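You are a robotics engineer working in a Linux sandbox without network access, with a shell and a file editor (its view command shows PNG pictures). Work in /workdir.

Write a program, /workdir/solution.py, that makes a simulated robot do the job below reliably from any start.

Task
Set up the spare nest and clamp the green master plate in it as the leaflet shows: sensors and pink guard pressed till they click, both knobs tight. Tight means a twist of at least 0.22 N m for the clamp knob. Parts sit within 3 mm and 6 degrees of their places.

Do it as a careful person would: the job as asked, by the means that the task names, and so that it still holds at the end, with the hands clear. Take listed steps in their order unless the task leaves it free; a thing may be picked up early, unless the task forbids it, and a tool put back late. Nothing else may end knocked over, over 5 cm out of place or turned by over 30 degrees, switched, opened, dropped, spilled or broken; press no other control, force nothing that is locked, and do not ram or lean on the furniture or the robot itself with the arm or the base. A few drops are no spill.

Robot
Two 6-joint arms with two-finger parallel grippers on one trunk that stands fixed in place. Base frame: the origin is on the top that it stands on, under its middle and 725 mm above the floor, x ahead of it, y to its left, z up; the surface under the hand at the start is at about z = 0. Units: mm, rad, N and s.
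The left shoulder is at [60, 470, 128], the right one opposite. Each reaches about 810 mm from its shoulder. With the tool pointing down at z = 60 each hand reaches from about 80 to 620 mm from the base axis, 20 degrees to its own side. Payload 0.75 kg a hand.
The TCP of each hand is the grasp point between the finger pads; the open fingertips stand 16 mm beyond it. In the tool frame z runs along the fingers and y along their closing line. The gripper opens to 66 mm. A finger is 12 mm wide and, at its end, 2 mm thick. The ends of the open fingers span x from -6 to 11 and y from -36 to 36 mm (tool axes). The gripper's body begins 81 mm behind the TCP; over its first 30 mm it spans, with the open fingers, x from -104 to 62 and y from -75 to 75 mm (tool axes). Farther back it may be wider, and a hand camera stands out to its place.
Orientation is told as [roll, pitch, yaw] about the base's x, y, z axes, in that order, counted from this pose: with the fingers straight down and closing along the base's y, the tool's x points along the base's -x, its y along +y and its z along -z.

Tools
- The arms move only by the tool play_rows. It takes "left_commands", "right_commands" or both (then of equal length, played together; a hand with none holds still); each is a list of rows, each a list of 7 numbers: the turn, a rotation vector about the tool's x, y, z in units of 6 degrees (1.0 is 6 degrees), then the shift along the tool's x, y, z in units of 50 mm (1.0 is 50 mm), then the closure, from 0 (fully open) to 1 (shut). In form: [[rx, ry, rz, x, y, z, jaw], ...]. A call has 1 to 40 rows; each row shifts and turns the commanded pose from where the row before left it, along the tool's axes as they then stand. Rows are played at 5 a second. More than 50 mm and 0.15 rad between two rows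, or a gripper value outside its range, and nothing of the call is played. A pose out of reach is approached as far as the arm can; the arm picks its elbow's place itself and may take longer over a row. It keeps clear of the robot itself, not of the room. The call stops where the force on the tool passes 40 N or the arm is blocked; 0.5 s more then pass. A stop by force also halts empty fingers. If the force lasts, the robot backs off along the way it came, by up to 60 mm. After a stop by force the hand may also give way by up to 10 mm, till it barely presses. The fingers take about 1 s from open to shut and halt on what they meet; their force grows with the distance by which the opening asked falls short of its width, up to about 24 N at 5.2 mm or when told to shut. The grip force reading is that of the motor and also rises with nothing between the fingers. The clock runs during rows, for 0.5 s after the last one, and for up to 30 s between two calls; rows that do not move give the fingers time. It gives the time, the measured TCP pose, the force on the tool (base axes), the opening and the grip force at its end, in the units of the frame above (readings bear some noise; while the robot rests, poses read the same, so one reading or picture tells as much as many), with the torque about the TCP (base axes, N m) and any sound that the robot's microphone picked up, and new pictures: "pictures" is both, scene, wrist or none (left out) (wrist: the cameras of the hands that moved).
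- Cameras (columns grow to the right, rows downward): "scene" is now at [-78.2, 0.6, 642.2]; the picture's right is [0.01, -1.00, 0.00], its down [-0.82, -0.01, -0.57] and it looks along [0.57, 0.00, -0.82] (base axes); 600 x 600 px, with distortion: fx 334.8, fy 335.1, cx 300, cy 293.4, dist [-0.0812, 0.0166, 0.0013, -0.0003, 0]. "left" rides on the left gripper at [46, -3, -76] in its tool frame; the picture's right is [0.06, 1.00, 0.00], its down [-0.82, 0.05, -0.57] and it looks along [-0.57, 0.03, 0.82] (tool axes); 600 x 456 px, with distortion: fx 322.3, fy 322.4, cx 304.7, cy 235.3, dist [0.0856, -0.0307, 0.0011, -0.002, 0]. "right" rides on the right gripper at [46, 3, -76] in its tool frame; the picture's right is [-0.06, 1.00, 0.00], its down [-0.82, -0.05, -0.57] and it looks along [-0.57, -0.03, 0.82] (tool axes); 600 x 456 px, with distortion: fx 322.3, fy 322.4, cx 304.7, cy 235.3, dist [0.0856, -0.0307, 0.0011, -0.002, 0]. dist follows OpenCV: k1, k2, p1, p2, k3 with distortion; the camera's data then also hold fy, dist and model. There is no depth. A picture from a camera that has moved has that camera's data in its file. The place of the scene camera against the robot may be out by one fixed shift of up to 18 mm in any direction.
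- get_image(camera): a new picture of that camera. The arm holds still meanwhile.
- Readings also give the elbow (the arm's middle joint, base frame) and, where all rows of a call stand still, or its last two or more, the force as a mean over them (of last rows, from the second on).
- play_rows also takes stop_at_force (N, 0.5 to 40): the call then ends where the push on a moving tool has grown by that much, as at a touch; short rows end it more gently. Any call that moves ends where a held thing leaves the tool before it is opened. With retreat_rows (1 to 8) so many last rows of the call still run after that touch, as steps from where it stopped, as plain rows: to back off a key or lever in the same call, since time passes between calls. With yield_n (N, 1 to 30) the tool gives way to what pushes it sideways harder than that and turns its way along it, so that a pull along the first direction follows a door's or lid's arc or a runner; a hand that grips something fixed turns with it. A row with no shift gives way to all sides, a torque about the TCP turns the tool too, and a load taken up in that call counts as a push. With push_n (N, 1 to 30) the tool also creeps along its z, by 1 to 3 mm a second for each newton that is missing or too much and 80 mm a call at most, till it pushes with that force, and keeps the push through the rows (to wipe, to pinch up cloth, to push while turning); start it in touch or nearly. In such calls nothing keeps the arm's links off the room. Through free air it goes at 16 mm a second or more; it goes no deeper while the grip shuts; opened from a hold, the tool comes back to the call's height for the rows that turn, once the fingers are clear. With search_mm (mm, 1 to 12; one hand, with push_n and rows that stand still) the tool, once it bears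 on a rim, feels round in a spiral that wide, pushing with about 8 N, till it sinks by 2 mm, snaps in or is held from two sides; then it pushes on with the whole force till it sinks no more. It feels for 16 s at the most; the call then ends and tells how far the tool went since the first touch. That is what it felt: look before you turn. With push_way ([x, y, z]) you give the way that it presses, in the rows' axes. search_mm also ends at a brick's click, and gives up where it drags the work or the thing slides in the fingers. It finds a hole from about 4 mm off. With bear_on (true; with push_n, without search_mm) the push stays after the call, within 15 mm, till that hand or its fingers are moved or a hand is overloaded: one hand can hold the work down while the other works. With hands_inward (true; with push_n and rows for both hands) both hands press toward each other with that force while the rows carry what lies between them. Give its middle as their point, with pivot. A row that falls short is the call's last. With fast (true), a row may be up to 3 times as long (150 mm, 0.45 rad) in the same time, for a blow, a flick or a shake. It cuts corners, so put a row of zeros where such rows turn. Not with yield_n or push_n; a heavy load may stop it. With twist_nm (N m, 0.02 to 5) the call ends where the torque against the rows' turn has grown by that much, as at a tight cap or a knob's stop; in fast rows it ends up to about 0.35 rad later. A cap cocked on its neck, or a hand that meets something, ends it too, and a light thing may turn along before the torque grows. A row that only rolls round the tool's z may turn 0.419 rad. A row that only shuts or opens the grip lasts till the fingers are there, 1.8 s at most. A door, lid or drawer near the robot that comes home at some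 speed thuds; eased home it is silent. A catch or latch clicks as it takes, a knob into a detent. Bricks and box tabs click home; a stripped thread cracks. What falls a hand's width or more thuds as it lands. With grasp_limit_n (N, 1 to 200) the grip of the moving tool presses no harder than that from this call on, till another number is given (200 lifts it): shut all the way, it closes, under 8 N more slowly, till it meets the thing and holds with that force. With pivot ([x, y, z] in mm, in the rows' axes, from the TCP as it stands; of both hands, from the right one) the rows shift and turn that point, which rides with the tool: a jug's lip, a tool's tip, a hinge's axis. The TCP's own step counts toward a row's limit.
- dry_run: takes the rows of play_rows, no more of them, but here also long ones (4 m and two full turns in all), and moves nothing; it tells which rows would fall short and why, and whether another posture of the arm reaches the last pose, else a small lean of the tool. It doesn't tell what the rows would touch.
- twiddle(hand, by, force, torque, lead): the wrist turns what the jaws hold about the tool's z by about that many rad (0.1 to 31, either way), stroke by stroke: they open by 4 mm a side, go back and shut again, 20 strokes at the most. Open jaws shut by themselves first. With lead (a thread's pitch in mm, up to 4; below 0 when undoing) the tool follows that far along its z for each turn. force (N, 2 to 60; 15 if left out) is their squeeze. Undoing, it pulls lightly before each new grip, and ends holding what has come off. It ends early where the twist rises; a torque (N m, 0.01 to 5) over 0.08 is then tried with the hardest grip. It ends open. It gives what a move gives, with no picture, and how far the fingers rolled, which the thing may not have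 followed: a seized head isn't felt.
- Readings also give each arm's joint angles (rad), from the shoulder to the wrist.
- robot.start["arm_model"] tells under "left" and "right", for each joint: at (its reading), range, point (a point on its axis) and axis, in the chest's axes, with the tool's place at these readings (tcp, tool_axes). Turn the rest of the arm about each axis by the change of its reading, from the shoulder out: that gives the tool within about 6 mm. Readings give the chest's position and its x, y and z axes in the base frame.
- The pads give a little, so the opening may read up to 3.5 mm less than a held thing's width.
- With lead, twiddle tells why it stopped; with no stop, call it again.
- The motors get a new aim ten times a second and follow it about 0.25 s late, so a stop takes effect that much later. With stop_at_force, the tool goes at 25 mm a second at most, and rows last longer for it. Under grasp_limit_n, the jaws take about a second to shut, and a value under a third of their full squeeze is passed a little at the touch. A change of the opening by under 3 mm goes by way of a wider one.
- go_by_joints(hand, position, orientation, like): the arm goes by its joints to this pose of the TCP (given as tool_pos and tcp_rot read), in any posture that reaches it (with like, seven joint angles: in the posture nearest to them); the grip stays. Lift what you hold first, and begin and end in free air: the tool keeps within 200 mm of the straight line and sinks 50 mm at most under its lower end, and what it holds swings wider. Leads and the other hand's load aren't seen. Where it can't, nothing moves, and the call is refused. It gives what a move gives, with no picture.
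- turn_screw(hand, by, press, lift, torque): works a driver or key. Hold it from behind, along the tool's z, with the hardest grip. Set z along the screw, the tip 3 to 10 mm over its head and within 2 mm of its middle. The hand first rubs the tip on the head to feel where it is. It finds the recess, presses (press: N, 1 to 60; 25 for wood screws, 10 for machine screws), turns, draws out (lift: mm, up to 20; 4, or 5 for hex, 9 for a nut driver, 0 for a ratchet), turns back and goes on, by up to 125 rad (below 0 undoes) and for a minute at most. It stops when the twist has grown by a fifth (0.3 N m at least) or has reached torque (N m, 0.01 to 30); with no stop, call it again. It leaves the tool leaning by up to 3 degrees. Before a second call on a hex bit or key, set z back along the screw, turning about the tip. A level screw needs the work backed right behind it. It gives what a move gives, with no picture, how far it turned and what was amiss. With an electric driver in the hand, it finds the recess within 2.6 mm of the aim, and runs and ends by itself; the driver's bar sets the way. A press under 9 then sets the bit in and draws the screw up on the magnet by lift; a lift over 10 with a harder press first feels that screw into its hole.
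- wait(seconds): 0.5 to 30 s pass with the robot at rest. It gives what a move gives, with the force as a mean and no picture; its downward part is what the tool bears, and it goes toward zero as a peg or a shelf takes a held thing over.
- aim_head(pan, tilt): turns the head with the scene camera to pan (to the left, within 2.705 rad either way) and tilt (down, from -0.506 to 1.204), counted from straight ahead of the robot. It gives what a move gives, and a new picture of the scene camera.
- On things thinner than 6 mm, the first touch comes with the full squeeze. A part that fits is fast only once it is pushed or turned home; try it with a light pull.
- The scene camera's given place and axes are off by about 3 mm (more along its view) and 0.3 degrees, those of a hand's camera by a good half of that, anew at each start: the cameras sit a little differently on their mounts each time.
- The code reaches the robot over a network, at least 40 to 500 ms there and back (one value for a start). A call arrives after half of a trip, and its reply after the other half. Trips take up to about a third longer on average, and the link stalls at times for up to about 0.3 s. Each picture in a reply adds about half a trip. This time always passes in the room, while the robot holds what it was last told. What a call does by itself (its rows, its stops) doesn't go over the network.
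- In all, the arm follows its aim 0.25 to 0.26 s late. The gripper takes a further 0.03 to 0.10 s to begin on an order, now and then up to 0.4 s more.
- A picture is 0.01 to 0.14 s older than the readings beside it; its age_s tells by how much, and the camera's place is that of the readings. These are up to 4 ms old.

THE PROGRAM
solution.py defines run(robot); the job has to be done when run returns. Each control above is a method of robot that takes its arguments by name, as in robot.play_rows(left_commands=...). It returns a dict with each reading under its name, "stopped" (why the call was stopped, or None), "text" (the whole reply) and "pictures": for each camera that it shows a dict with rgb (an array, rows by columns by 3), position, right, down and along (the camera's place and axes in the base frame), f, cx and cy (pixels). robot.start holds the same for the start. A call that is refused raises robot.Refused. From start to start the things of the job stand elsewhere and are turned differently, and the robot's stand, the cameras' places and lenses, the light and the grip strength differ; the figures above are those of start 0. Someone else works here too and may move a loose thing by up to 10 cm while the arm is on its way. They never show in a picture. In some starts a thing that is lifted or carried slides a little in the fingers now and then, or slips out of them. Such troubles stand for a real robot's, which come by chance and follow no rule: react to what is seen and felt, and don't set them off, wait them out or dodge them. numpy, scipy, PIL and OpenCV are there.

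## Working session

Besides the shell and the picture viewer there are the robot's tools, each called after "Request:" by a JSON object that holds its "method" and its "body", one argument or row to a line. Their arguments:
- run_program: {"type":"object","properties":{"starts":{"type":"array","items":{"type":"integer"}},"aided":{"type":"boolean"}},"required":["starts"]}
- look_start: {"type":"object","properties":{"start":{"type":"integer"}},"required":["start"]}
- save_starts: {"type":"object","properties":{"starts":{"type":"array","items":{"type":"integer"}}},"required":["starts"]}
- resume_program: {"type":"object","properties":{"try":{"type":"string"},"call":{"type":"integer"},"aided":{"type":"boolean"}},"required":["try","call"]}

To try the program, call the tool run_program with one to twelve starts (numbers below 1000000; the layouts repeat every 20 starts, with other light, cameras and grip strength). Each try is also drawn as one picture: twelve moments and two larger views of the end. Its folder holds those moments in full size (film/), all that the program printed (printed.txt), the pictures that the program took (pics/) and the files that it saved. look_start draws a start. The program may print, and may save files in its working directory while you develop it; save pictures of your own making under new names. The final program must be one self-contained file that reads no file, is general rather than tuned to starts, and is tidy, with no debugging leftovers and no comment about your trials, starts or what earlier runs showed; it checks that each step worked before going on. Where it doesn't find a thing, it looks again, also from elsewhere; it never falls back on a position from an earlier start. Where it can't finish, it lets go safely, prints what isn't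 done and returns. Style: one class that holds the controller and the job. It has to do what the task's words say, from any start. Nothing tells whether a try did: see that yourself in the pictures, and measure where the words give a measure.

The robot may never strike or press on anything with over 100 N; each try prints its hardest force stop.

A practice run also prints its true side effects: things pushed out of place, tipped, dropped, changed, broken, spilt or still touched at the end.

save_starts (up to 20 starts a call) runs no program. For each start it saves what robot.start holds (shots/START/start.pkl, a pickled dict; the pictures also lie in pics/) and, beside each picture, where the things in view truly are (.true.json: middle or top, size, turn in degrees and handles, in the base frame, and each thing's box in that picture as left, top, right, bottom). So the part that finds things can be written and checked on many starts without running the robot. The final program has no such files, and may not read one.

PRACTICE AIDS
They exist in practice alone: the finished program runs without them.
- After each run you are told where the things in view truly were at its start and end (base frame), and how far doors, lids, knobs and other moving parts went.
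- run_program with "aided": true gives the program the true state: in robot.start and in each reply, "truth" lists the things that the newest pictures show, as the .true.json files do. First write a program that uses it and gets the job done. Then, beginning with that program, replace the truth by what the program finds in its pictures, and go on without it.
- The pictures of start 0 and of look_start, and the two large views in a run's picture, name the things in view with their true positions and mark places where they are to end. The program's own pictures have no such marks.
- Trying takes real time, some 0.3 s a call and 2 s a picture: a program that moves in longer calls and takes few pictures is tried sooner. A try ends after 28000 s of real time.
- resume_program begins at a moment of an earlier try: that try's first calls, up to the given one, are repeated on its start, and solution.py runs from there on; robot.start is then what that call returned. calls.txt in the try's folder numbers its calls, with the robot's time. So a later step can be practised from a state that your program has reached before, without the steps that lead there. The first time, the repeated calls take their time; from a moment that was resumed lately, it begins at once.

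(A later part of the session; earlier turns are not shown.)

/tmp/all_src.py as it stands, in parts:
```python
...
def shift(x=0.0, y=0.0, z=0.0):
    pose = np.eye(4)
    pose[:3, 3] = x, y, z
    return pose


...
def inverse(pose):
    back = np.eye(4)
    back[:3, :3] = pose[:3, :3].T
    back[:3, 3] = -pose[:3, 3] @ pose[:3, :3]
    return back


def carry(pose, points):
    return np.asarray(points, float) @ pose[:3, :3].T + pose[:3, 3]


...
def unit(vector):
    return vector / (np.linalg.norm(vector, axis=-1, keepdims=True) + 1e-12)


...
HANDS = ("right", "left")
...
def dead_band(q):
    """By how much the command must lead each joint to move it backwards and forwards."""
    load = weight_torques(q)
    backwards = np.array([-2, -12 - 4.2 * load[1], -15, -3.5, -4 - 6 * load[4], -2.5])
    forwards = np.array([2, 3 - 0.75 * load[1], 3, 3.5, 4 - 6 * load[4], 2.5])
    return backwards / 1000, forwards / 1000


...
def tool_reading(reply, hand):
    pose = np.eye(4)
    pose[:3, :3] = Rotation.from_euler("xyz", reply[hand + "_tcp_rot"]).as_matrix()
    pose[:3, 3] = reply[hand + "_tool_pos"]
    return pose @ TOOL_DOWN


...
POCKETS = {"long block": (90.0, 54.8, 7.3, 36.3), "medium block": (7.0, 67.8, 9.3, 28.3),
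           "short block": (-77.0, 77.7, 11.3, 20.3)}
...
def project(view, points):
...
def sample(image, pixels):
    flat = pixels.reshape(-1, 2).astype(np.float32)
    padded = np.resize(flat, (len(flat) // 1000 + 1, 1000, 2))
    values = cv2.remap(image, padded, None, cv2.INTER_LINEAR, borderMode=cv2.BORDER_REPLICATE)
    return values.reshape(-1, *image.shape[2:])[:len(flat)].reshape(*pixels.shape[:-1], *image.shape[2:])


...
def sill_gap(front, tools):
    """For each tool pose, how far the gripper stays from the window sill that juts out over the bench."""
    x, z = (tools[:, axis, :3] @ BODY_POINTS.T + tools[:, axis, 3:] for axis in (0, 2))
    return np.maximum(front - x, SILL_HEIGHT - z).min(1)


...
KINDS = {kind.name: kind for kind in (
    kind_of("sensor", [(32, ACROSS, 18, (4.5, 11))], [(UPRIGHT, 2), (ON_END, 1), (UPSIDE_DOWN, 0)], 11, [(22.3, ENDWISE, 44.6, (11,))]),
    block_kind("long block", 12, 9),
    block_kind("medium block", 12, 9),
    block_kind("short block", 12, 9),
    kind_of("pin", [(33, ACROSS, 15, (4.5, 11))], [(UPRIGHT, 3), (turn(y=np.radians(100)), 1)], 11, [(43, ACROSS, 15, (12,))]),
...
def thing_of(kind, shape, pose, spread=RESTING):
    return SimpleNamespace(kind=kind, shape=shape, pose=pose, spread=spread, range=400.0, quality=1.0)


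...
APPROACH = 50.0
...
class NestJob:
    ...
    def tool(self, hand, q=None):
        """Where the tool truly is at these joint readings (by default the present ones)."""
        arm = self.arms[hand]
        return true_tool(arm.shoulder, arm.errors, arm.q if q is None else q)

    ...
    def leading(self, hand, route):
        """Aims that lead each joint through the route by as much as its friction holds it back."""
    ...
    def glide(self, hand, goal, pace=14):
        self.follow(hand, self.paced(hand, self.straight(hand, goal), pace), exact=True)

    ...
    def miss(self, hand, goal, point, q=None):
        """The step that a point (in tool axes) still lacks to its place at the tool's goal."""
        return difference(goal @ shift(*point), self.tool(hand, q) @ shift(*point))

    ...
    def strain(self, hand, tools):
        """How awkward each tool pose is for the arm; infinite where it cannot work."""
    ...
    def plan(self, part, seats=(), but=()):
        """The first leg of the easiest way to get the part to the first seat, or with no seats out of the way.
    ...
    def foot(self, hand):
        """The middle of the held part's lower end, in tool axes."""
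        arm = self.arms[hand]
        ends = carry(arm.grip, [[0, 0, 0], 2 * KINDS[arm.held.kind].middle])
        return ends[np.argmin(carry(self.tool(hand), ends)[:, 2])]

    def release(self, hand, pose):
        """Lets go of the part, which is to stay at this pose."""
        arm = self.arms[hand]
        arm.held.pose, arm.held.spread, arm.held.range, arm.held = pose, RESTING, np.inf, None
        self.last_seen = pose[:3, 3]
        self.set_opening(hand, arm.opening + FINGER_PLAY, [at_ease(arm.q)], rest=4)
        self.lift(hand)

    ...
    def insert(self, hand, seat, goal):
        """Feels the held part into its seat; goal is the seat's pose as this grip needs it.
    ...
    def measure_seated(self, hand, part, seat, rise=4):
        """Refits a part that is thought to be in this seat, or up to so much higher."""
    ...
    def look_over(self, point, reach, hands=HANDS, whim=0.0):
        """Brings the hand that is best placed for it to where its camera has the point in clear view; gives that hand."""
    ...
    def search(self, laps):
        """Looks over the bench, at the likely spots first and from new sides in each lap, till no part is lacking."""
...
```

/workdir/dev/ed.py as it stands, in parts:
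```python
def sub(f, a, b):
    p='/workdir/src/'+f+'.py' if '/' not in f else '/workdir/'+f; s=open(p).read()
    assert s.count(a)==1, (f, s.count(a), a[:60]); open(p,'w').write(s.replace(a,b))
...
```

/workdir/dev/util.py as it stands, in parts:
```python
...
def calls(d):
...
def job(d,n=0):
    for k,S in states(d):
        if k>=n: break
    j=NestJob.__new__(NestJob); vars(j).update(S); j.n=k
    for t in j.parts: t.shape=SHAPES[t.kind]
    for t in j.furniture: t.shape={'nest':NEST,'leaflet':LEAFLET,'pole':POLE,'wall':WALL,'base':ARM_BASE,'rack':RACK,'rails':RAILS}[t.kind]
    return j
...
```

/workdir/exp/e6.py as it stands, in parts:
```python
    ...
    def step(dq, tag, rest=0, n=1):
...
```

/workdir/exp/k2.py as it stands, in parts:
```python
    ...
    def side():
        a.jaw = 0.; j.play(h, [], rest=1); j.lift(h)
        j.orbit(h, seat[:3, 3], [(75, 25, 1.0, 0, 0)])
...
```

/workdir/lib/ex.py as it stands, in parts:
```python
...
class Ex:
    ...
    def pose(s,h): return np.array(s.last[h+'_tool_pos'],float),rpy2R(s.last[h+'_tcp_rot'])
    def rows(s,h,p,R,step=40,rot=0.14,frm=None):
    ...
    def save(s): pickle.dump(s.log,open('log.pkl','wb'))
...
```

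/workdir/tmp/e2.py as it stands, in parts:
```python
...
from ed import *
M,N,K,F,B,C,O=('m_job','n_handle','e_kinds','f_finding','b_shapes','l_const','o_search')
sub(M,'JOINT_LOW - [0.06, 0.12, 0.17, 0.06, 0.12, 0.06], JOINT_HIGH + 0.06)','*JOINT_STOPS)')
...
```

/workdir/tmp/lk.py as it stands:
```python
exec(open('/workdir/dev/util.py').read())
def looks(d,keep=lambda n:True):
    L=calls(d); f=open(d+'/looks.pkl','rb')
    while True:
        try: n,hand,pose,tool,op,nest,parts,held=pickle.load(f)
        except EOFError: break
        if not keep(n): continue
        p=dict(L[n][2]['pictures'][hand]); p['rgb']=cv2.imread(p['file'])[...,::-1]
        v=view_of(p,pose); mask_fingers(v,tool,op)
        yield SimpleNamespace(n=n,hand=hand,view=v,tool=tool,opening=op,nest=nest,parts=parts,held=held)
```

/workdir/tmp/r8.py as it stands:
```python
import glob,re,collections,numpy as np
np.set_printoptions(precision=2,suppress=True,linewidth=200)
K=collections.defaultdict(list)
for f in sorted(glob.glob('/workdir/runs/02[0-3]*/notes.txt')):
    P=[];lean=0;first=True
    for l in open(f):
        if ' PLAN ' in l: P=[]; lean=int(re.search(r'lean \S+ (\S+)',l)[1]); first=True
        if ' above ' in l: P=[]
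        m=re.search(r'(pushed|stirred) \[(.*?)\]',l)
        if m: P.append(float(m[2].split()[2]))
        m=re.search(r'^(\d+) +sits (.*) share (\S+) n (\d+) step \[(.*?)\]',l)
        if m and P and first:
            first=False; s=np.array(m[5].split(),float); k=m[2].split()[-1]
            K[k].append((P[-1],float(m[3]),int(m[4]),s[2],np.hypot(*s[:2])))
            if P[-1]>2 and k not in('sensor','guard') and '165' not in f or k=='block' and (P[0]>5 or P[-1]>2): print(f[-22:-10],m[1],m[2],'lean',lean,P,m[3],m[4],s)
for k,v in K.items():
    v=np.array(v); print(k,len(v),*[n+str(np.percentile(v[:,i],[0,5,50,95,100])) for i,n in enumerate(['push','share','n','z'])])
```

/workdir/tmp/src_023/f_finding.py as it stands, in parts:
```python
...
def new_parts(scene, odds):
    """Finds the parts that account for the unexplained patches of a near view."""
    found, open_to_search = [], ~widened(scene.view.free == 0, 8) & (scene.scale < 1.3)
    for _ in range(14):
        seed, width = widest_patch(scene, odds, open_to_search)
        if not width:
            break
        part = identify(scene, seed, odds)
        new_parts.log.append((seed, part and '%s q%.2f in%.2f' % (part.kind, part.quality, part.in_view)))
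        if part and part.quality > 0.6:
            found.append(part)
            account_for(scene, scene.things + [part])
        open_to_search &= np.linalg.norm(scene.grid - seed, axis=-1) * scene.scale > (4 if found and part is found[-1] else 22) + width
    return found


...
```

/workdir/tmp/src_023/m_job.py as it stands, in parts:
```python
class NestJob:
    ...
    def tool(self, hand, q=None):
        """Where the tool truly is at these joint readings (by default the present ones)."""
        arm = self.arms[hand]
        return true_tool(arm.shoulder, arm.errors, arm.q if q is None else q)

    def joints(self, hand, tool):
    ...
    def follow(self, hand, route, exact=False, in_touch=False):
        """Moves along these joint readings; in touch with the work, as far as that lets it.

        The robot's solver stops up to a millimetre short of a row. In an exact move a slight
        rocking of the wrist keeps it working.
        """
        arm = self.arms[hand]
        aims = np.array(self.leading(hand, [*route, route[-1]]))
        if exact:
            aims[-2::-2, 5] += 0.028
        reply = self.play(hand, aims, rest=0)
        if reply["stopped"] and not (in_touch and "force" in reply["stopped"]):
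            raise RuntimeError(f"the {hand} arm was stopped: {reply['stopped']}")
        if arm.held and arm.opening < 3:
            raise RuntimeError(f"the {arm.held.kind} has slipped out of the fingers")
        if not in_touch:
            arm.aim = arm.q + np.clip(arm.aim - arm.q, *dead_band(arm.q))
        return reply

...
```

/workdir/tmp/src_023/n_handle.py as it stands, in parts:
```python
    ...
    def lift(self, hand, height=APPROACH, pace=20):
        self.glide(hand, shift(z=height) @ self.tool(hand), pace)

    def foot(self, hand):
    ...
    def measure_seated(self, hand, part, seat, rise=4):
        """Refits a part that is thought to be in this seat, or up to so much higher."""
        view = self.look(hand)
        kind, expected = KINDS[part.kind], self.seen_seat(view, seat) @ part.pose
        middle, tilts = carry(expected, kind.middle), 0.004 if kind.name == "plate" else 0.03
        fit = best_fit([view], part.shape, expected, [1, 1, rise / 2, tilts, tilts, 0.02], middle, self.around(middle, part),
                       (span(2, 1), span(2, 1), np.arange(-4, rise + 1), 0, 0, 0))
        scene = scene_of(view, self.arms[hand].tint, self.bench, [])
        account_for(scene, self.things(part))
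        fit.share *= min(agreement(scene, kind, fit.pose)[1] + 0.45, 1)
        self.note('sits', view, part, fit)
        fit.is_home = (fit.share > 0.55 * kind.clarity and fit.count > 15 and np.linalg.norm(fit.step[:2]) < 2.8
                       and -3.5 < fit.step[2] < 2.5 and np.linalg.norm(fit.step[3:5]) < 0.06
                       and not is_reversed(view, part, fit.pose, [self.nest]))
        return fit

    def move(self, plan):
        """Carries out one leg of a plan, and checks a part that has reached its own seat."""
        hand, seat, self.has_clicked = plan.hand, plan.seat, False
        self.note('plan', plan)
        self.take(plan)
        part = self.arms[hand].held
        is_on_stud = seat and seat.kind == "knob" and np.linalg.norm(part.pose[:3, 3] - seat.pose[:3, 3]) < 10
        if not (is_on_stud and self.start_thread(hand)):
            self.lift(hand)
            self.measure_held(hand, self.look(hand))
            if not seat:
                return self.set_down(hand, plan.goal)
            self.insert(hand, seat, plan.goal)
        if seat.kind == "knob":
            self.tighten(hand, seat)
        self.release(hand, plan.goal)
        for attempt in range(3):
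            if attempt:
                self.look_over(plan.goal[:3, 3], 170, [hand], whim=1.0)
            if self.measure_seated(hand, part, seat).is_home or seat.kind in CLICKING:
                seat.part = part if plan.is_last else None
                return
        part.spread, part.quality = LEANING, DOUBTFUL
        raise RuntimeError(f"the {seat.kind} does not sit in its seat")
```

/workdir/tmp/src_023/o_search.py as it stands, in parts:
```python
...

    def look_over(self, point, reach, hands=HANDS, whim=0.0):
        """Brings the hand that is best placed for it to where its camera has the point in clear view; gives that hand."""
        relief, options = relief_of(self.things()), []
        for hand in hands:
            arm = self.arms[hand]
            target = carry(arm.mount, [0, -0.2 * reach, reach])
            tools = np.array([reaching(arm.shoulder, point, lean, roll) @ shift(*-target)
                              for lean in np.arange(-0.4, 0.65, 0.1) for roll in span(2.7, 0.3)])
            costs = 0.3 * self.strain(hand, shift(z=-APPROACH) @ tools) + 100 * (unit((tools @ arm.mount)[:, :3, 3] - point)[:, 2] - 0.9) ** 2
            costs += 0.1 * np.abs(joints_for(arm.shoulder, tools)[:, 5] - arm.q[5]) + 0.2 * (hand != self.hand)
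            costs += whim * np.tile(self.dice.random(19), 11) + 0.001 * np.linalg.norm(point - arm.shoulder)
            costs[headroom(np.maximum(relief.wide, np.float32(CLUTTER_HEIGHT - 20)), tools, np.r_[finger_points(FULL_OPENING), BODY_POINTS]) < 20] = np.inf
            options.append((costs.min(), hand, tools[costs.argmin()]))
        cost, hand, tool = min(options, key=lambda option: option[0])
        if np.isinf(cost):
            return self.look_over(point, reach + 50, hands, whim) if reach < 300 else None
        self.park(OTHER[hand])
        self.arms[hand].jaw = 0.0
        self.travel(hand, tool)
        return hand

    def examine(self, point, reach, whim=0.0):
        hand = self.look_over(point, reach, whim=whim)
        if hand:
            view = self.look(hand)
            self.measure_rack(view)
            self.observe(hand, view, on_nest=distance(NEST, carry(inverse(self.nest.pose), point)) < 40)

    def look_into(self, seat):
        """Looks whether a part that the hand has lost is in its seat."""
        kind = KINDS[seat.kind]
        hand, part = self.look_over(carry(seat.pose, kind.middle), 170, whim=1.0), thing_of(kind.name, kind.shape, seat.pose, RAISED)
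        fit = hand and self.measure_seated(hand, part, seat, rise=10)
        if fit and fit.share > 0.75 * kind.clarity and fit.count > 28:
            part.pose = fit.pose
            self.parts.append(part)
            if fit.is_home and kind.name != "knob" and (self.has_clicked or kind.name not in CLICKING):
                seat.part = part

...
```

```bash
cd /workdir && export OMP_NUM_THREADS=1; sed -n 12,30p dev/aid.py; cat > tmp/s2.py <<'E'
exec(open('/workdir/dev/util.py').read())
import re
R=[]
for d in sorted(glob.glob('/workdir/runs/02[23]_*')):
    if not os.path.exists(d+'/notes.txt'): continue
    L=calls(d); hand=None
    for l in open(d+'/notes.txt'):
        m=re.search(r'PLAN (.*) (left|right) cost',l)
        if m: kind,hand=m[1],m[2]
        m=re.match(r'(\d+) +pre ',l)
        if m:
            n=int(m[1]); k=n
            while L[k][0]!='get_image': k-=1
            z=np.array([L[i][2][hand+'_tool_pos'][2] for i in range(k+1,n+1)])
            q=np.array(L[n][2][hand+'_joint angles'])
            goal=z[-1]+float(l.split('[')[1].split(']')[0].split()[2])
            R.append(((z-goal).min(),(z-goal)[0],q[1],q[3],d[-12:],n,kind,(z-goal).round(1)))
R.sort(key=lambda r:r[0])
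for r in R[:22]: print('%.1f q1 %.2f q2 %.2f'%(r[0],r[2],r[3]),*r[4:])
A=np.array([r[:4] for r in R]); print(len(A),np.percentile(A[:,0],[1,5,25,50,75]))
for lo in np.arange(-0.6,1.2,0.2):
    s=(A[:,2]>=lo)&(A[:,2]<lo+.2)
    if s.any(): print('%.1f'%lo,s.sum(),np.percentile(A[s,0],[0,5,50]),np.percentile(A[s,1],[0,5,50,95]))
print(np.corrcoef(A[:,0],A[:,1]))
E
timeout 300 python tmp/s2.py
```

```text
class Exp(NestJob):
    known = ()
    def log(self, *a):
        print(self.robot.n, *a, file=open('notes.txt', 'a'))
    def look(self, hand):
        v = NestJob.look(self, hand); a = self.arms[hand]
        pickle.dump((self.robot.n, hand, v.pose, self.tool(hand), a.opening, self.nest.pose, [(p.kind, p.pose) for p in self.parts], a.held and (a.held.kind, a.grip)), open('looks.pkl', 'ab'))
        return v
    def advance(self):
        self.snap(); return NestJob.advance(self)
    def take_readings(self, reply):
        NestJob.take_readings(self, reply); self.has_time &= getattr(self.robot, 'n', 0) < 1250
    def snap(self):
        pickle.dump((self.robot.n, {k: v for k, v in vars(self).items() if k not in ('robot',)}), open('states.pkl', 'ab'))
    def listen(self, reply):
        NestJob.listen(self, reply)
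        if reply.get('heard') and hasattr(self.robot, 'n'): self.log('HEARD', reply['heard'])
    def note(self, what, *a):
        if what in ('measure', 'held', 'nest', 'sits'):
-12.0 q1 0.96 q2 0.75 023_start169 209 pin [  9.5   5.7   7.3 -12.   -9.1  -3.    1.5]
-10.8 q1 0.85 q2 0.87 023_start170 217 long block [  8.8 -10.8  -2.2  -1.7   0.4]
-10.7 q1 0.98 q2 0.98 022_start144 154 short block [  8.7 -10.7  -3.3   1.1]
-10.1 q1 0.34 q2 1.76 022_start144 356 post [  4.2   4.5   4.2 -10.1  -7.9  -0.5]
-9.6 q1 0.93 q2 0.73 022_start151 300 post [22.2  2.6  8.2 -5.9  2.8 -9.6 -0.5]
-9.6 q1 0.93 q2 0.78 023_start165 115 sensor [ 5.8 10.5  8.7 -9.6 -4.1  3.1 -5.5]
-9.2 q1 0.87 q2 0.94 023_start164 78 sensor [ 8.9  6.7 -9.2 -3.  -0.1]
-9.1 q1 0.83 q2 0.96 023_start162 166 medium block [ 8.6 -8.  -0.2  2.6 -9. ]
-8.1 q1 0.97 q2 0.67 022_start158 269 pin [ 4.5  4.8  6.6  6.9 -8.1 -1.7 -0.3]
-7.9 q1 0.94 q2 0.71 023_start169 123 medium block [-0.6  8.1 -1.7 -7.9  7.1 -0.5]
-7.5 q1 0.40 q2 1.52 023_start165 727 collar [11.7 10.2 10.2  9.8  3.9  3.8  3.6 -7.5]
-7.3 q1 0.83 q2 0.92 022_start158 81 sensor [ 8.3 -7.3  2.5 -2.5  2.8]
-7.3 q1 0.64 q2 1.27 022_start154 94 medium block [ 9.5 -7.3 -2.5 -0.4]
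-7.2 q1 0.69 q2 1.29 023_start167 107 medium block [10.5 -7.2  0.8]
-7.0 q1 0.87 q2 0.89 022_start158 377 pillar [ 9.6  8.8 -7.  -0.   2.1 -4.6]
-6.9 q1 0.28 q2 1.87 023_start166 248 post [ 8.9 -6.9 -3.5  0.5]
-6.8 q1 0.75 q2 1.07 023_start161 113 sensor [ 6.8  5.4 -6.8 -2.5  1.2  2. ]
-6.7 q1 0.87 q2 0.85 022_start155 233 pin [15.1  0.5  8.2 -6.7 -0.5]
-6.7 q1 0.53 q2 1.40 022_start149 166 medium block [10.8  8.9 -6.7 -1.2]
-6.6 q1 0.75 q2 1.15 023_start162 77 sensor [10.1  6.7  7.3 -6.6 -6.4  3.8 -4.9]
-6.6 q1 0.76 q2 1.15 023_start161 135 long block [10.3 -6.6 -0. ]
-6.6 q1 0.95 q2 0.75 022_start159 282 short block [14.8  2.3  5.9 -4.2  2.5 -6.6 -0.5]
645 [-9.12 -5.85 -2.68 -1.38 -0.5 ]
-0.4 38 [-3.06 -2.81 -0.91] [10.87 10.97 13.33 32.1 ]
-0.2 72 [-2.77 -2.17 -0.69] [ 7.8  11.3  13.13 15.43]
0.0 122 [-4.23 -2.46 -0.97] [ 8.2  10.5  12.78 14.73]
0.2 130 [-10.09  -4.2   -1.4 ] [ 4.21  9.91 12.24 13.97]
0.4 84 [-7.52 -4.68 -1.72] [ 7.06  9.57 11.8  13.97]
0.6 79 [-7.28 -6.64 -2.36] [ 4.38  6.87 11.   16.41]
0.8 117 [-12.03  -9.08  -2.97] [-0.64  6.01 11.96 20.92]
1.0 6 [-5.31 -4.65 -1.12] [ 8.97  9.01 13.95 19.67]
[[1.   0.22]
 [0.22 1.  ]]
```

```bash
cd /workdir && export OMP_NUM_THREADS=1; grep -n '"pin"' -A3 src/b_shapes.py; cat > tmp/s3.py <<'E'
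exec(open('/workdir/dev/util.py').read())
import re
R=[]
for d in sorted(glob.glob('/workdir/runs/02[0123]_*')):
    if not os.path.exists(d+'/notes.txt'): continue
    L=calls(d); hand=None
    for l in open(d+'/notes.txt'):
        m=re.search(r'PLAN (.*) (left|right) cost',l)
        if m: kind,hand=m[1],m[2]
        m=re.match(r'(\d+) +pre ',l)
        if m:
            n=int(m[1]); k=n
            while L[k][0]!='get_image': k-=1
            goal=L[n][2][hand+'_tool_pos'][2]+float(l.split('[')[1].split(']')[0].split()[2])
            last=1
            for i in range(k+2,n+1):
                o,p=L[i][2],L[i-1][2]; rows=np.array(L[i][1][hand+'_commands']); T=tool_reading(o,hand)
                cmd=(T[:3,:3]@rows[:,3:6].sum(0)*50)[2]; z0,z1=p[hand+'_tool_pos'][2]-goal,o[hand+'_tool_pos'][2]-goal
                dq=o[hand+'_joint angles'][1]-p[hand+'_joint angles'][1]
                if 4<z0<12.2 and len(rows)>=4 and cmd<-3:
                    R.append((z0,cmd,z1,p[hand+'_joint angles'][1],last,hand=='left')); break
                if abs(dq)>0.005: last=np.sign(dq)
A=np.array(R); np.save('tmp/s3.npy',A)
for lo,hi in ((-1,0.2),(0.2,0.5),(0.5,0.75),(0.75,2)):
  for last in (1,-1):
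    s=(A[:,3]>=lo)&(A[:,3]<hi)&(A[:,4]==last)
    if s.sum()<6: continue
    z0,cmd,z1=A[s,:3].T; extra=cmd+z0
    c=np.linalg.lstsq(np.c_[extra,z0,np.ones(s.sum())],z1,rcond=None)[0]
    print(lo,last,s.sum(),'extra',np.percentile(extra,[0,5,25,50,75,95]),'z1',z1.mean().round(1),z1.std().round(1),'coef',c,'res',(z1-np.c_[extra,z0,np.ones(s.sum())]@c).std().round(1))
s=(A[:,3]>0.7)&(A[:,4]==1); ex=A[s,0]+A[s,1]
for lo in range(-20,6,3):
    t=(ex>=lo)&(ex<lo+3)
    if t.any(): print(lo,t.sum(),np.percentile(A[s,2][t],[0,25,50,75,100]))
E
timeout 300 python tmp/s3.py
```

```text
173:    "pin": turned([(4.7, 0), (4.7, 11), (13.5, 11), (13.5, 13.5), (7.25, 13.5), (7.25, 49), (4.2, 49), (4.2, 54.3), (1.5, 58.4)], "grey"),
174-    "post": turned([(2.8, 0), (3.7, 1.75), (3.7, 11), (8, 11), (8, 56.2), (2.95, 71)], "grey"),
175-    "pillar": joined(box(53, 24, 43, "black"), bores(43, (-12.5, 4.5), (12.5, 4.5))),
176-    "plate": plate_shape(),
-1 1 482 extra [-8.85 -2.9  -1.49 -0.76 -0.17  5.51] z1 -0.5 2.0 coef [ 0.86  0.08 -0.65] res 0.9
0.2 1 311 extra [-18.34  -4.54  -2.18  -1.36  -0.52   5.54] z1 -1.0 2.5 coef [ 0.65 -0.01 -0.06] res 1.7
0.2 -1 11 extra [-19.68 -19.21 -17.95 -16.2  -14.06 -10.05] z1 -1.6 0.9 coef [ 0.   -0.25  0.36] res 0.8
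0.5 1 150 extra [-19.18  -5.89  -3.9   -2.59  -1.15   6.67] z1 -1.5 3.1 coef [ 0.65  0.07 -0.66] res 2.1
0.5 -1 27 extra [-29.15 -26.53 -25.11 -24.2  -22.32 -19.48] z1 -3.0 1.7 coef [ 0.3  -0.04  4.48] res 1.6
0.75 1 193 extra [-32.61 -29.75  -6.37  -3.9   -2.12   0.  ] z1 -2.4 3.2 coef [ 0.13  0.1  -2.25] res 3.0
0.75 -1 88 extra [-33.76 -32.39 -30.48 -28.2  -26.23 -24.75] z1 -2.9 2.4 coef [0.25 0.29 1.86] res 2.2
-17 2 [-12.03 -11.54 -11.04 -10.55 -10.06]
-14 3 [-10.84 -10.1   -9.35  -6.06  -2.76]
-11 7 [-10.74  -7.91  -5.07  -2.99  -0.42]
-8 43 [-12.59  -5.26  -3.34  -2.21   1.26]
-5 97 [-6.85 -3.35 -1.94 -0.82  4.39]
-2 49 [-3.23 -1.91 -0.78  0.19  2.57]
4 1 [5.74 5.74 5.74 5.74 5.74]
```

```bash
cd /workdir && export OMP_NUM_THREADS=1; cat dev/ed.py; cat > tmp/e1.py <<'E'
import sys; sys.path.insert(0,'/workdir/dev')
from ed import *
sub('m_job','''        arm = self.arms[hand]
        aims = np.array(self.leading(hand, [*route, route[-1]]))
''','''        arm = self.arms[hand]
        start, aims = arm.q, np.array(self.leading(hand, [*route, route[-1]]))
''')
sub('m_job','''            arm.aim = arm.q + np.clip(arm.aim - arm.q, *dead_band(arm.q))
''','''            backwards, forwards = dead_band(arm.q)
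            if exact and arm.q[1] > start[1] + 0.015:
                backwards[1] = forwards[1] - 0.006
            arm.aim = arm.q + np.clip(arm.aim - arm.q, backwards, forwards)
''')
sub('m_job','''        rocking of the wrist keeps it working.
''','''        rocking of the wrist keeps it working. A shoulder that has just sunk needs little lead to sink on.
''')
sub('n_handle','''        self.glide(hand, shift(z=height) @ self.tool(hand), pace)
''','''        """Raises the tool by this height, or as far as the sill lets it."""
        while height > 0 and sill_gap(self.sill, shift(z=height) @ self.tool(hand)[None])[0] < 14:
            height -= 3
        self.glide(hand, shift(z=height) @ self.tool(hand), pace)
''')
E
python tmp/e1.py; grep -n "medium block" runs/023_start165/notes.txt | cut -c1-140 | head -12;  awk '/PLAN medium/{f=1} /PLAN (pin|short|long)/{f=0} f' runs/023_start165/notes.txt | cut -c1-130 | head -30; grep -n "POCKETS" -B1 -A2 src/b_shapes.py | head -30; grep -n " block" src/b_shapes.py; python tmp/r8.py | cut -c1-170
```

```text
def sub(f, a, b):
    p='/workdir/src/'+f+'.py' if '/' not in f else '/workdir/'+f; s=open(p).read()
    assert s.count(a)==1, (f, s.count(a), a[:60]); open(p,'w').write(s.replace(a,b))
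def between(f, a, b, new):
    p='/workdir/src/'+f+'.py' if '/' not in f else '/workdir/'+f; s=open(p).read()
    assert s.count(a)==1, (f, s.count(a), a[:60]); i=s.index(a); k=s.index(b,i) if b else len(s); open(p,'w').write(s[:i]+new+s[k:])
11:44     obs [ 533. -151.  248.] seeds 1 NEW medium block[ 641. -200.    0.] q0.94 t0
64:148 PLAN medium block right cost 10.9 SKEW 0.6 lean 35 35 w 18.0 [ 641. -200.    0.] [414. 120.   4.] seat True t 320 cpu 33
65:150     measure medium block share 0.74 n 50 step [-0.37 -0.47  0.24] [-0.08 -0.01 -1.13]
68:157     held medium block share 0.51 n 23 step [-1.25  0.03 -0.9 ] [0.02 0.63 0.05]
69:159     held medium block share 0.64 n 28 step [-0.38  0.05  0.03] [ 0.02 -0.31 -0.01]
76:169     sits medium block share 0.76 n 29 step [0.09 0.13 0.32] [-0.3   0.32  0.23]
148 PLAN medium block right cost 10.9 SKEW 0.6 lean 35 35 w 18.0 [ 641. -200.    0.] [414. 120.   4.] seat True t 320 cpu 33
150     measure medium block share 0.74 n 50 step [-0.37 -0.47  0.24] [-0.08 -0.01 -1.13]
150     obs [ 584. -269.  124.] seeds 2
154     pre [0.36 0.09 0.74] [ 0.16 -0.17 -0.25]
157     held medium block share 0.51 n 23 step [-1.25  0.03 -0.9 ] [0.02 0.63 0.05]
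159     held medium block share 0.64 n 28 step [-0.38  0.05  0.03] [ 0.02 -0.31 -0.01]
159     nest nest share 0.89 n 218 step [0.76 0.99 0.07] [ 0.22 -0.13 -0.08]
163      above [ 0.18  0.04 14.26] [ 0.1  -0.19 -0.31]
164      stirred [-0.59  0.75  5.53] [ 0.2   0.13 -0.03]
165      pushed [-0.37  2.12  5.45] [ 0.31  0.13 -0.02]
166      pushed [-0.51  2.66  5.31] [ 0.4  -0.01 -0.14]
169     nest nest share 0.85 n 272 step [0.52 0.53 0.16] [ 0.09 -0.05  0.02]
169     sits medium block share 0.76 n 29 step [0.09 0.13 0.32] [-0.3   0.32  0.23]
122-SOCKETS = [(35.1, -45.0), (-50.0, -35.0)]
123:POCKETS = {"long block": (90.0, 54.8, 7.3, 36.3), "medium block": (7.0, 67.8, 9.3, 28.3),
124-           "short block": (-77.0, 77.7, 11.3, 20.3)}
125-PIN_HOLES = [(94.9, -95.6), (-116.0, -95.6), (-116.0, 21.3)]
--
137-             ring(-80, 143, NEST_TOP, 21.65, DARKER), ring(-80, 143, NEST_TOP, 24.0, BRIGHTER)]
138:    marks += [polygon(corners(x, y, NEST_TOP, a, b), BRIGHTER) for x, y, a, b in POCKETS.values()]
139-    marks += [ring(x, y, NEST_TOP, 10.4, LESS_RED) for x, y in SOCKETS]
140-    marks += [ring(x, y, NEST_TOP, 5.05, BRIGHTER) for x, y in PIN_HOLES]
--
163-PLATE_SPACE = shape_of([(0, 0, 0, NEST_TOP + 4, 80, 140, 170), (0, -185, 94, 0, 80, 50, 48)])
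164:NEST_MARKS = shape_of([(0, x, y, NEST_TOP - 0.1, NEST_TOP, a, b) for x, y, a, b in POCKETS.values()]
165-                      + [(1, x, y, NEST_TOP - 0.1, NEST_TOP, 6, 6) for x, y in NEST_HOLES]
166-                      + [(1, x, y, NEST_TOP - 0.1, NEST_TOP, 6, 6) for x, y, _ in corners(0.3, 0, 0, 127.3, 158.2)]
123:POCKETS = {"long block": (90.0, 54.8, 7.3, 36.3), "medium block": (7.0, 67.8, 9.3, 28.3),
124:           "short block": (-77.0, 77.7, 11.3, 20.3)}
170:    "long block": box(72, 14, 50, "grey", bevel=0.65),
171:    "medium block": box(56, 18, 50, "grey", bevel=0.65),
172:    "short block": box(40, 22, 50, "grey", bevel=0.65),
020_start102 260 medium block lean 5 [5.53, 1.04] 0.88 51 [ 0.07 -0.26 -1.95]
020_start103 168 long block lean 5 [5.1, 0.84] 0.80 53 [ 0.05 -0.12 -1.38]
020_start104 259 long block lean 15 [5.74, 0.93] 0.90 44 [ 0.09 -0.96 -0.86]
020_start109 109 short block lean 25 [6.69, 0.76] 0.77 33 [ 0.28  0.51 -0.13]
020_start109 152 long block lean 10 [6.1, 1.0] 0.86 50 [ 0.14 -0.64 -0.59]
020_start111 176 medium block lean 5 [6.13, 0.41] 0.90 52 [ 0.3   0.74 -1.71]
020_start119 145 long block lean 25 [5.48, 0.38] 0.78 36 [-0.   -0.27  0.51]
021_start121 182 long block lean 5 [5.53, 0.24] 0.79 54 [-0.14  0.58 -0.25]
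021_start121 199 medium block lean 5 [7.04, 0.33] 0.86 50 [-0.22  0.35 -1.01]
021_start125 164 medium block lean 35 [7.71, 5.25, 5.18] 0.75 30 [ 0.02 -0.23  0.52]
021_start127 143 short block lean 25 [2.68, 2.34] 0.73 32 [0.22 0.34 0.07]
021_start127 633 finger lean 35 [19.7, 10.5, 6.86, 6.72] 0.45 31 [0.17 1.57 3.21]
021_start128 139 medium block lean 15 [5.13, 1.87] 0.86 50 [ 0.28  0.5  -1.31]
021_start132 185 medium block lean 5 [5.98, -0.92] 0.90 52 [-0.13  0.15 -1.26]
021_start132 216 short block lean 0 [6.48, 2.63] 0.85 44 [ 0.7   0.55 -1.96]
021_start134 129 short block lean 25 [3.08, 2.87] 0.79 42 [ 0.37 -0.36  1.24]
021_start134 151 long block lean 5 [5.5, 5.34, 5.38] 0.74 50 [ 0.25  0.25 -1.37]
021_start134 172 medium block lean 5 [5.84, 5.84, 5.84] 0.91 53 [-0.13  0.2  -1.16]
021_start135 197 medium block lean 5 [6.39, 0.45] 0.95 55 [-0.53  0.51 -1.7 ]
021_start135 389 post lean 40 [7.53, 2.29, 2.14] 0.83 50 [-0.2   0.42 -0.75]
021_start136 145 long block lean 5 [6.74, 6.7, 6.83] 0.85 56 [ 0.29  0.77 -2.08]
021_start136 278 post lean 30 [2.66, 2.82] 0.71 12 [-0.26  0.05 -0.1 ]
021_start137 188 medium block lean 5 [5.49, 0.05] 0.95 55 [ 0.19 -0.07 -1.78]
021_start138 147 short block lean 25 [3.79, 3.1] 0.76 41 [-0.11 -0.24  0.64]
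021_start138 167 long block lean 5 [4.71, 4.51, 4.5] 0.82 54 [ 0.1  -0.2  -0.37]
021_start138 205 medium block lean 5 [5.34, 1.07] 0.97 37 [ 0.3   0.17 -1.25]
022_start140 458 finger lean 10 [20.44, 6.23, 2.03] 0.81 50 [0.51 0.77 0.57]
022_start143 155 short block lean 30 [8.34, 3.55] 0.42 22 [-0.56  0.56  4.37]
022_start143 203 medium block lean 5 [5.36, -0.15] 0.95 55 [-0.45  0.78 -1.37]
022_start144 168 short block lean 30 [5.88, 5.47, 5.29] 0.84 27 [ 0.61 -1.   -0.51]
022_start144 219 long block lean 15 [7.28, 1.49] 1.00 43 [-0.24 -0.65 -1.46]
022_start144 348 post lean 40 [6.06, 5.81, 5.5] 0.95 56 [-0.12 -0.52  0.04]
022_start149 111 short block lean 25 [8.48, 0.76] 0.77 36 [ 0.17 -0.18  0.67]
022_start149 160 long block lean 10 [5.52, 0.21] 0.98 42 [ 0.01 -0.53 -1.51]
022_start149 180 medium block lean 0 [5.79, 0.94] 0.93 54 [ 0.54 -0.43 -1.57]
022_start151 206 medium block lean 5 [7.08, -0.04] 0.95 55 [ 0.19 -0.15 -1.95]
022_start151 581 finger lean 0 [20.53, 5.35, 2.65] 0.88 65 [0.54 0.31 0.44]
022_start152 201 short block lean 0 [5.63, 0.48] 0.88 46 [ 0.67  0.71 -1.21]
022_start152 226 pin lean 15 [7.59, 7.06, 6.65] 0.23 36 [1.05 1.34 4.82]
022_start152 439 post lean 40 [6.5, 4.32] 0.87 53 [ 0.43  0.35 -0.33]
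022_start154 205 short block lean 25 [5.42, 0.36] 1.00 32 [-0.2   0.42 -1.93]
022_start154 398 post lean 40 [8.44, 4.15] 0.83 48 [ 0.34  0.52 -0.21]
022_start156 147 long block lean 5 [5.85, 1.1] 0.82 51 [ 0.13 -0.69 -1.28]
022_start156 166 medium block lean 5 [5.1, 0.41] 0.90 52 [-0.53  0.59 -1.07]
022_start158 194 medium block lean 0 [5.93, 0.83] 0.75 44 [ 0.21 -0.4  -1.12]
022_start159 233 long block lean 25 [5.52, 2.82] 0.96 44 [-0.05 -0.82 -0.84]
022_start159 296 short block lean 25 [5.27, -1.3] 1.00 32 [-0.13  0.49 -1.59]
023_start160 140 short block lean 25 [3.02, 2.47] 0.74 40 [ 0.2  -0.4   0.88]
023_start160 179 medium block lean 5 [5.11, 0.07] 0.88 51 [-0.13  0.54 -1.48]
023_start161 218 long block lean 5 [5.49, 0.28] 0.85 56 [ 0.16 -0.58 -1.59]
023_start162 178 medium block lean 5 [3.67, 3.54] 0.83 48 [-0.2   0.36 -0.9 ]
023_start163 120 short block lean 30 [6.48, -0.78] 0.65 30 [-0.07  0.2   0.07]
023_start163 194 medium block lean 5 [6.18, 0.3] 0.86 50 [ 0.05  0.09 -1.2 ]
023_start164 125 short block lean 25 [5.05, 1.64] 0.87 47 [-0.68  0.34 -0.43]
023_start164 244 post lean 45 [3.22, 2.08] 0.93 41 [ 0.48 -1.3   1.82]
023_start165 169 medium block lean 35 [5.53, 5.45, 5.31] 0.76 29 [0.09 0.13 0.32]
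023_start168 169 short block lean 25 [3.73, 3.53] 0.78 42 [-0.13  0.67 -0.21]
023_start168 208 long block lean 5 [5.68, 1.42] 0.82 54 [-0.12  0.02 -1.04]
023_start179 191 long block lean 5 [5.42, -0.47] 0.88 58 [-0.04 -0.49 -1.29]
023_start179 209 short block lean 0 [6.5, 0.24] 0.79 41 [ 0.16 -0.03 -1.39]
sensor 96 push[-0.25  0.71  4.01  6.59  7.38] share[0.66 0.72 0.83 0.95 1.  ] n[24.  40.5 76.5 85.  87. ] z[-1.69 -0.86  0.02  1.18  2.48]
block 144 push[-1.98 -0.86  0.6   3.55  6.83] share[0.42 0.73 0.86 1.   1.  ] n[22.   31.   46.   57.85 61.  ] z[-3.06 -2.   -1.1   0.77  4.37]
pin 140 push[-3.28 -1.1  -0.02  0.67  6.65] share[0.23 0.67 0.76 0.83 0.86] n[ 36.    97.85 120.   129.   134.  ] z[-2.37 -1.26 -0.67 -0.13  4.82]
post 129 push[-3.04 -0.99 -0.04  1.78  5.5 ] share[0.62 0.69 0.83 0.92 0.96] n[12.  43.4 59.  70.  73. ] z[-1.81 -0.68  0.34  1.54  3.51]
pillar 86 push[-1.08 -0.49  0.54  1.61  1.77] share[0.78 0.84 0.9  0.96 1.  ] n[44.   61.75 71.   77.75 83.  ] z[-1.27 -1.1  -0.59 -0.21  0.25]
plate 43 push[-1.44 -1.13 -0.64  3.74  5.26] share[0.47 0.57 0.88 0.92 0.95] n[ 94.  135.7 189.  219.4 224. ] z[-1.28 -0.9  -0.51  3.14  5.1 ]
finger 80 push[-1.66 -0.01  1.04  2.06  6.72] share[0.45 0.64 0.79 0.9  0.98] n[31.   45.   58.   66.05 72.  ] z[-1.23  0.08  0.76  2.78  4.15]
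collar 77 push[-0.9  -0.4   0.26  2.18  5.68] share[0.51 0.76 0.95 1.   1.  ] n[30. 41. 55. 60. 62.] z[-0.97 -0.21  0.52  2.24  3.51]
guard 33 push[-3.39 -2.7   0.6   3.87  3.95] share[0.52 0.6  0.74 0.87 0.89] n[22.  28.4 45.  51.4 53. ] z[-3.   -2.31 -1.16  0.36  0.6 ]
```

```bash
cd /workdir && export OMP_NUM_THREADS=1; cat > tmp/e2.py <<'E'
import sys; sys.path.insert(0,'/workdir/dev')
from ed import *
sub('n_handle','''        fit.is_home = (fit.share > 0.55 * kind.clarity and fit.count > 15 and np.linalg.norm(fit.step[:2]) < 2.8
''','''        least = 0.68 if kind.name == "plate" else 0.55 * kind.clarity
        fit.is_home = (fit.share > least and fit.count > 15 and np.linalg.norm(fit.step[:2]) < 2.8
''')
sub('n_handle','''        """Carries out one leg of a plan, and checks a part that has reached its own seat."""
''','''        """Carries out one leg of a plan and checks a seated part; a block that stalled is checked from its side."""
''')
sub('n_handle','''        self.release(hand, plan.goal)
        for attempt in range(3):
            if attempt:
                self.look_over(plan.goal[:3, 3], 170, [hand], whim=1.0)
''','''        has_stalled = seat.kind in POCKETS and self.miss(hand, plan.goal @ inverse(self.arms[hand].grip), self.foot(hand))[2] < -2.5
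        self.release(hand, plan.goal)
        for attempt in range(3):
            if attempt or has_stalled:
                self.look_over_seat(seat, [hand])
''')
sub('o_search','''    def look_over(self, point, reach, hands=HANDS, whim=0.0):
        """Brings the hand that is best placed for it to where its camera has the point in clear view; gives that hand."""
''','''    def look_over(self, point, reach, hands=HANDS, whim=0.0, across=(0, 0, 0)):
        """Brings the best placed hand to where its camera has the point in clear view, looking across an axis; gives that hand."""
''')
sub('o_search','''            costs = 0.3 * self.strain(hand, shift(z=-APPROACH) @ tools) + 100 * (unit((tools @ arm.mount)[:, :3, 3] - point)[:, 2] - 0.9) ** 2
''','''            sights = unit((tools @ arm.mount)[:, :3, 3] - point)
            costs = 0.3 * self.strain(hand, shift(z=-APPROACH) @ tools) + 100 * (sights[:, 2] - 0.9) ** 2 + 25 * (sights @ across) ** 2
''')
sub('o_search','''reach + 50, hands, whim) if''','''reach + 50, hands, whim, across) if''')
sub('o_search','''    def examine(self, point, reach, whim=0.0):
''','''    def look_over_seat(self, seat, hands=HANDS):
        """Seen from its end, a block that leans in its pocket looks seated; so it is looked at from its side."""
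        return self.look_over(carry(seat.pose, KINDS[seat.kind].middle), 170, hands, 1.0, seat.pose[:3, 0] * (seat.kind in POCKETS))

    def examine(self, point, reach, whim=0.0):
''')
sub('o_search','''self.look_over(carry(seat.pose, kind.middle), 170, whim=1.0), thing_of''','''self.look_over_seat(seat), thing_of''')
E
python tmp/e2.py; cat > tmp/s4.py <<'E'
exec(open('/workdir/tmp/lk.py').read())
for run,lo,hi in (('023_start165',168,420),('022_start143',154,200)):
  for l in looks('/workdir/runs/'+run,lambda n:lo<n<hi):
    j=job(run,l.n)
    for seat in j.steps[1]:
        kind=KINDS[seat.kind]; mid=carry(seat.pose,kind.middle); s=l.view.pose[:3,3]-mid
        if np.linalg.norm(s)>215 or sample(l.view.free, project(l.view, mid[None]))[0] < 1: continue
        if not seat.part and not (run=='022_start143' and 'short' in seat.kind): continue
        part=seat.part or thing_of(seat.kind,kind.shape,seat.pose)
        j.parts=[p for p in j.parts if p.kind!=seat.kind or p is part]
        j.look=lambda h:l.view
        f=j.measure_seated(l.hand,part,seat)
        print(run[-3:],l.n,seat.kind,'d %.0f along %.2f across %.2f'%(np.linalg.norm(s),unit(s)@seat.pose[:3,0],unit(s)@seat.pose[:3,1]),'%.2f'%f.share,f.count,f.step[:3],f.is_home)
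E
timeout 300 python tmp/s4.py | sort -k3,3 -s | cut -c1-120; grep -h "sits plate" runs/02[0-3]*/notes.txt | awk '{print $5}' | sort | tr '\n' ' '
```

```text
165 218 long block d 137 along -0.24 across -0.03 0.36 13 [0.22 0.02 0.02] False
165 226 long block d 141 along -0.24 across -0.02 0.76 35 [-0.26  0.94 -2.49] True
165 300 long block d 185 along -0.81 across 0.14 0.79 58 [ 0.16 -0.03  0.03] True
165 309 long block d 196 along -0.76 across 0.12 0.74 56 [0.1  0.14 0.07] True
165 342 long block d 187 along -0.81 across 0.14 0.81 56 [ 0.5   0.03 -0.26] True
165 351 long block d 193 along -0.77 across 0.12 0.76 58 [ 0.32  0.08 -0.17] True
143 175 long block d 132 along 0.37 across 0.01 0.26 15 [-0.37 -0.64 -0.17] False
143 184 long block d 141 along 0.35 across 0.02 0.94 48 [ 0.18 -0.41 -1.94] True
143 194 long block d 161 along 0.29 across 0.52 0.72 29 [ 0.26  0.57 -1.1 ] True
165 169 medium block d 137 along -0.63 across 0.03 0.76 29 [0.09 0.13 0.32] True
165 196 medium block d 154 along -0.43 across 0.57 0.16 5 [0.28 0.55 3.83] False
165 204 medium block d 162 along -0.42 across 0.54 0.14 5 [-0.29  0.7   2.  ] False
165 218 medium block d 166 along -0.28 across -0.52 0.38 15 [ 0.13 -0.11 -0.2 ] False
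165 226 medium block d 169 along -0.28 across -0.51 0.41 17 [0.05 0.58 0.04] False
165 400 medium block d 184 along 0.64 across -0.04 0.42 23 [-0.23  0.09  0.21] False
143 194 medium block d 133 along 0.25 across 0.01 0.29 15 [ 0.36  0.56 -0.14] False
165 196 short block d 132 along -0.58 across 0.03 0.22 11 [-0.14 -0.23 -0.52] False
165 204 short block d 141 along -0.55 across 0.03 0.70 31 [-0.01  0.14  0.25] True
165 267 short block d 183 along -0.59 across 0.31 0.85 34 [-0.08  0.16  0.24] True
143 155 short block d 125 along -0.71 across 0.02 0.40 21 [-0.9   0.38  5.13] False
143 157 short block d 149 along -0.40 across -0.33 0.16 11 [0.68 1.55 2.67] False
143 159 short block d 147 along -0.40 across -0.34 0.16 11 [0.67 1.77 5.2 ] False
143 194 short block d 155 along 0.15 across -0.54 0.18 7 [-0.1   1.   -0.11] False
0.45 0.47 0.49 0.50 0.51 0.52 0.55 0.56 0.57 0.62 0.78 0.81 0.82 0.82 0.83 0.84 0.84 0.86 0.86 0.86 0.87 0.87 0.88 0.88 0.88 0.88 0.88 0.88 0.88 0.89 0.89 0.89 0.89 0.89 0.89 0.90 0.90 0.90 0.90 0.90 0.90 0.90 0.90 0.91 0.92 0.92 0.92 0.92 0.95 
```

```bash
cd /workdir && export OMP_NUM_THREADS=1; for r in 166 168 179; do echo == $r; awk '/PLAN guard/{f=1} f' runs/023_start$r/notes.txt | grep -v " obs \|measure\| rack\| pre " | cut -c1-112 | head -42; done
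```

```text
== 166
605 PLAN guard left cost 0.5 lean 5 5 w 25.5 [202. -47.   0.] [396.  40.  61.] seat True t 1268 cpu 66
617     held guard share 0.53 n 21 step [-0.57 -0.01  0.74] [ 0.01 -0.31 -0.  ]
619     held guard share 0.69 n 29 step [-0.49 -0.06  1.59] [0.   0.77 0.  ]
619     nest plate share 0.88 n 180 step [ 0.02 -1.49 -0.93] [ 0.07  0.01 -0.18]
621      above [-0.96  0.04 12.38] [-0.72 -0.65 -0.06]
622      stirred [-0.13 -1.22  4.5 ] [-0.5  -0.08 -0.49]
624      pressed 0 [ 1.21 -2.28  3.68] [-0.63 -0.59 -0.07]
625      pressed 0 [ 4.68 -4.14 -2.38] [-1.58 -1.26  0.02]
626      pressed 0 [ 5.52 -4.56 -6.4 ] [-2.06 -1.56  0.28]
628     held guard share 0.41 n 19 step [-0.01  0.1   0.07] [ 0.03 -0.5  -0.02]
628     held guard share 0.32 n 14 step [-0.52  0.04 -0.39] [ 0.01  0.39 -0.  ]
628     nest plate share 0.84 n 145 step [-0.09 -0.82 -0.94] [ 0.03 -0.01 -0.02]
628 SETBACK the guard did not go into its seat [398.26  37.89  93.26] 
631     held guard share 0.33 n 15 step [0.14 0.06 0.35] [ 0.02 -0.93 -0.01]
631     held guard share 0.37 n 17 step [-0.05 -0.02  0.32] [ 0.   -0.52  0.  ]
637 PLAN guard left cost 0.5 lean 0 0 w 25.5 [160. 297.   0.] [396.  40.  61.] seat True t 1332 cpu 68
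646     held guard share 0.88 n 36 step [-0.27 -0.05  0.79] [ 0.    1.08 -0.  ]
648     held guard share 0.85 n 35 step [-0.14 -0.03  0.26] [ 0.01  0.18 -0.  ]
648     nest plate share 0.90 n 160 step [-0.59 -0.83 -1.03] [ 0.04 -0.09 -0.07]
652      above [-0.34 -0.09 14.42] [-0.53 -0.27  0.08]
653      stirred [0.91 0.75 3.32] [ 0.38 -0.05 -0.23]
654 HEARD snap
657     nest plate share 0.88 n 144 step [-0.58 -1.1  -1.39] [ 0.03  0.02 -0.16]
657     sits guard share 0.76 n 45 step [-0.06  0.55 -1.07] [-0.72  0.88  0.  ]
660 END []
== 168
643 PLAN guard right cost 1.4 lean 20 20 w 25.5 [ 241. -362.   -0.] [402.  41.  61.] seat True t 1310 cpu 77
654     held guard share 0.52 n 24 step [-0.41 -0.03  0.71] [-0.    0.92 -0.  ]
656     held guard share 0.85 n 39 step [-0.31  0.01  1.37] [ 0.02  0.82 -0.01]
656     nest plate share 0.89 n 150 step [-0.11 -1.   -0.53] [ 0.01 -0.02 -0.05]
659      above [ 0.21 -0.26 15.43] [ 0.7  -0.5   0.17]
660      stirred [1.37 0.85 4.41] [ 0.23 -0.06 -0.19]
662      pressed 0 [2.77 2.79 4.15] [ 0.92 -0.26 -0.22]
663      pressed 0 [3.84 4.6  4.03] [ 1.9  -0.97 -0.2 ]
664      pressed 0 [5.17 8.19 0.54] [ 3.14 -1.79 -0.27]
666     held guard share 0.39 n 18 step [-0.18 -0.04  0.13] [-0.   -0.49  0.  ]
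666     held guard share 0.39 n 18 step [-0.18 -0.04  0.13] [-0.   -0.49  0.  ]
666     nest plate share 0.92 n 105 step [-0.62 -0.95 -0.58] [-0.03 -0.   -0.07]
666 SETBACK the guard did not go into its seat [400.53  39.06  90.75] 
669     held guard share 0.33 n 16 step [-1.87 -0.04 -0.77] [-0.02  1.2   0.01]
669     held guard share 0.29 n 14 step [-1.89  0.02 -1.11] [-0.01  2.16  0.  ]
675 PLAN guard right cost 1.9 lean 20 20 w 25.5 [ 318. -313.   -0.] [402.  41.  61.] seat True t 1370 cpu 79
683     held guard share 0.77 n 30 step [ 0.08 -0.01  0.17] [-0.    0.04 -0.  ]
685     held guard share 0.79 n 30 step [ 0.09  0.01 -0.38] [-0.01 -0.1  -0.  ]
685     nest plate share 0.90 n 167 step [-1.06 -1.22 -0.68] [-0.03  0.06  0.02]
689      above [-1.23 -2.89 10.32] [-0.18  0.17 -0.33]
690      stirred [-0.61 -0.05  1.64] [-0.08  0.09  0.08]
691 HEARD snap
694     nest plate share 0.96 n 217 step [-0.6  -0.76 -0.69] [ 0.03 -0.01  0.06]
694     sits guard share 0.70 n 23 step [-0.48 -0.66  0.31] [ 0.31 -0.23  0.  ]
697 END []
== 179
603 PLAN guard right cost 1.6 lean 20 20 w 25.5 [ 125. -290.   -0.] [414.  38.  61.] seat True t 1357 cpu 68
611     held guard share 0.79 n 37 step [-1.67 -0.09  1.47] [ 0.    1.54 -0.  ]
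613     held guard share 0.74 n 35 step [-0.08 -0.03  0.43] [0.   0.11 0.  ]
613     nest plate share 0.86 n 145 step [ 1.53 -0.18 -1.89] [-0.08  0.14  0.05]
617      above [ 0.12 -0.77 13.97] [ 0.42 -0.15 -0.07]
618      stirred [ 0.18 -0.04  5.35] [ 0.09  0.19 -0.09]
620      pressed 0 [1.98 3.   4.03] [ 0.88 -0.5  -0.08]
621      pressed 0 [ 2.2   6.01 -2.35] [ 2.12 -1.1  -0.12]
622      pressed 0 [ 2.57  7.29 -2.54] [ 3.06 -1.76 -0.01]
624     held guard share 0.36 n 17 step [-0.07 -0.   -0.18] [-0.01 -0.41  0.  ]
624     held guard share 0.36 n 17 step [-0.07 -0.   -0.18] [-0.01 -0.41  0.  ]
624     nest plate share 0.83 n 110 step [-0.19 -0.97 -1.39] [-0.06  0.01 -0.15]
624 SETBACK the guard did not go into its seat [413.2   35.72  85.86] 
627     held guard share 0.28 n 13 step [-0.17 -0.03 -0.16] [-0.01 -0.16  0.01]
627     held guard share 0.28 n 13 step [-0.17 -0.03 -0.16] [-0.01 -0.16  0.01]
633 PLAN guard left cost 0.4 lean 5 5 w 25.5 [152. -96.  -0.] [414.  38.  61.] seat True t 1418 cpu 70
642     held guard share 0.88 n 35 step [0.04 0.09 0.51] [0.   0.73 0.  ]
644     held guard share 0.82 n 33 step [ 0.01  0.01 -0.01] [ 0.01  0.13 -0.  ]
644     nest plate share 0.85 n 174 step [ 0.86 -1.22 -1.13] [-0.02  0.01  0.01]
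648      above [-1.1   1.68  9.79] [-0.56 -0.32  0.17]
649      stirred [-0.51  0.98  1.38] [-0.08 -0.07  0.07]
651 HEARD snap
651      pressed 1 [ 0.3   0.14 -3.2 ] [-0.21 -0.52  0.13]
654     nest plate share 0.95 n 172 step [ 1.29 -0.49 -1.3 ] [-0.03 -0.02 -0.03]
654     sits guard share 0.72 n 44 step [-0.44  0.31 -1.75] [-0.25 -1.02 -0.  ]
657 END []
```

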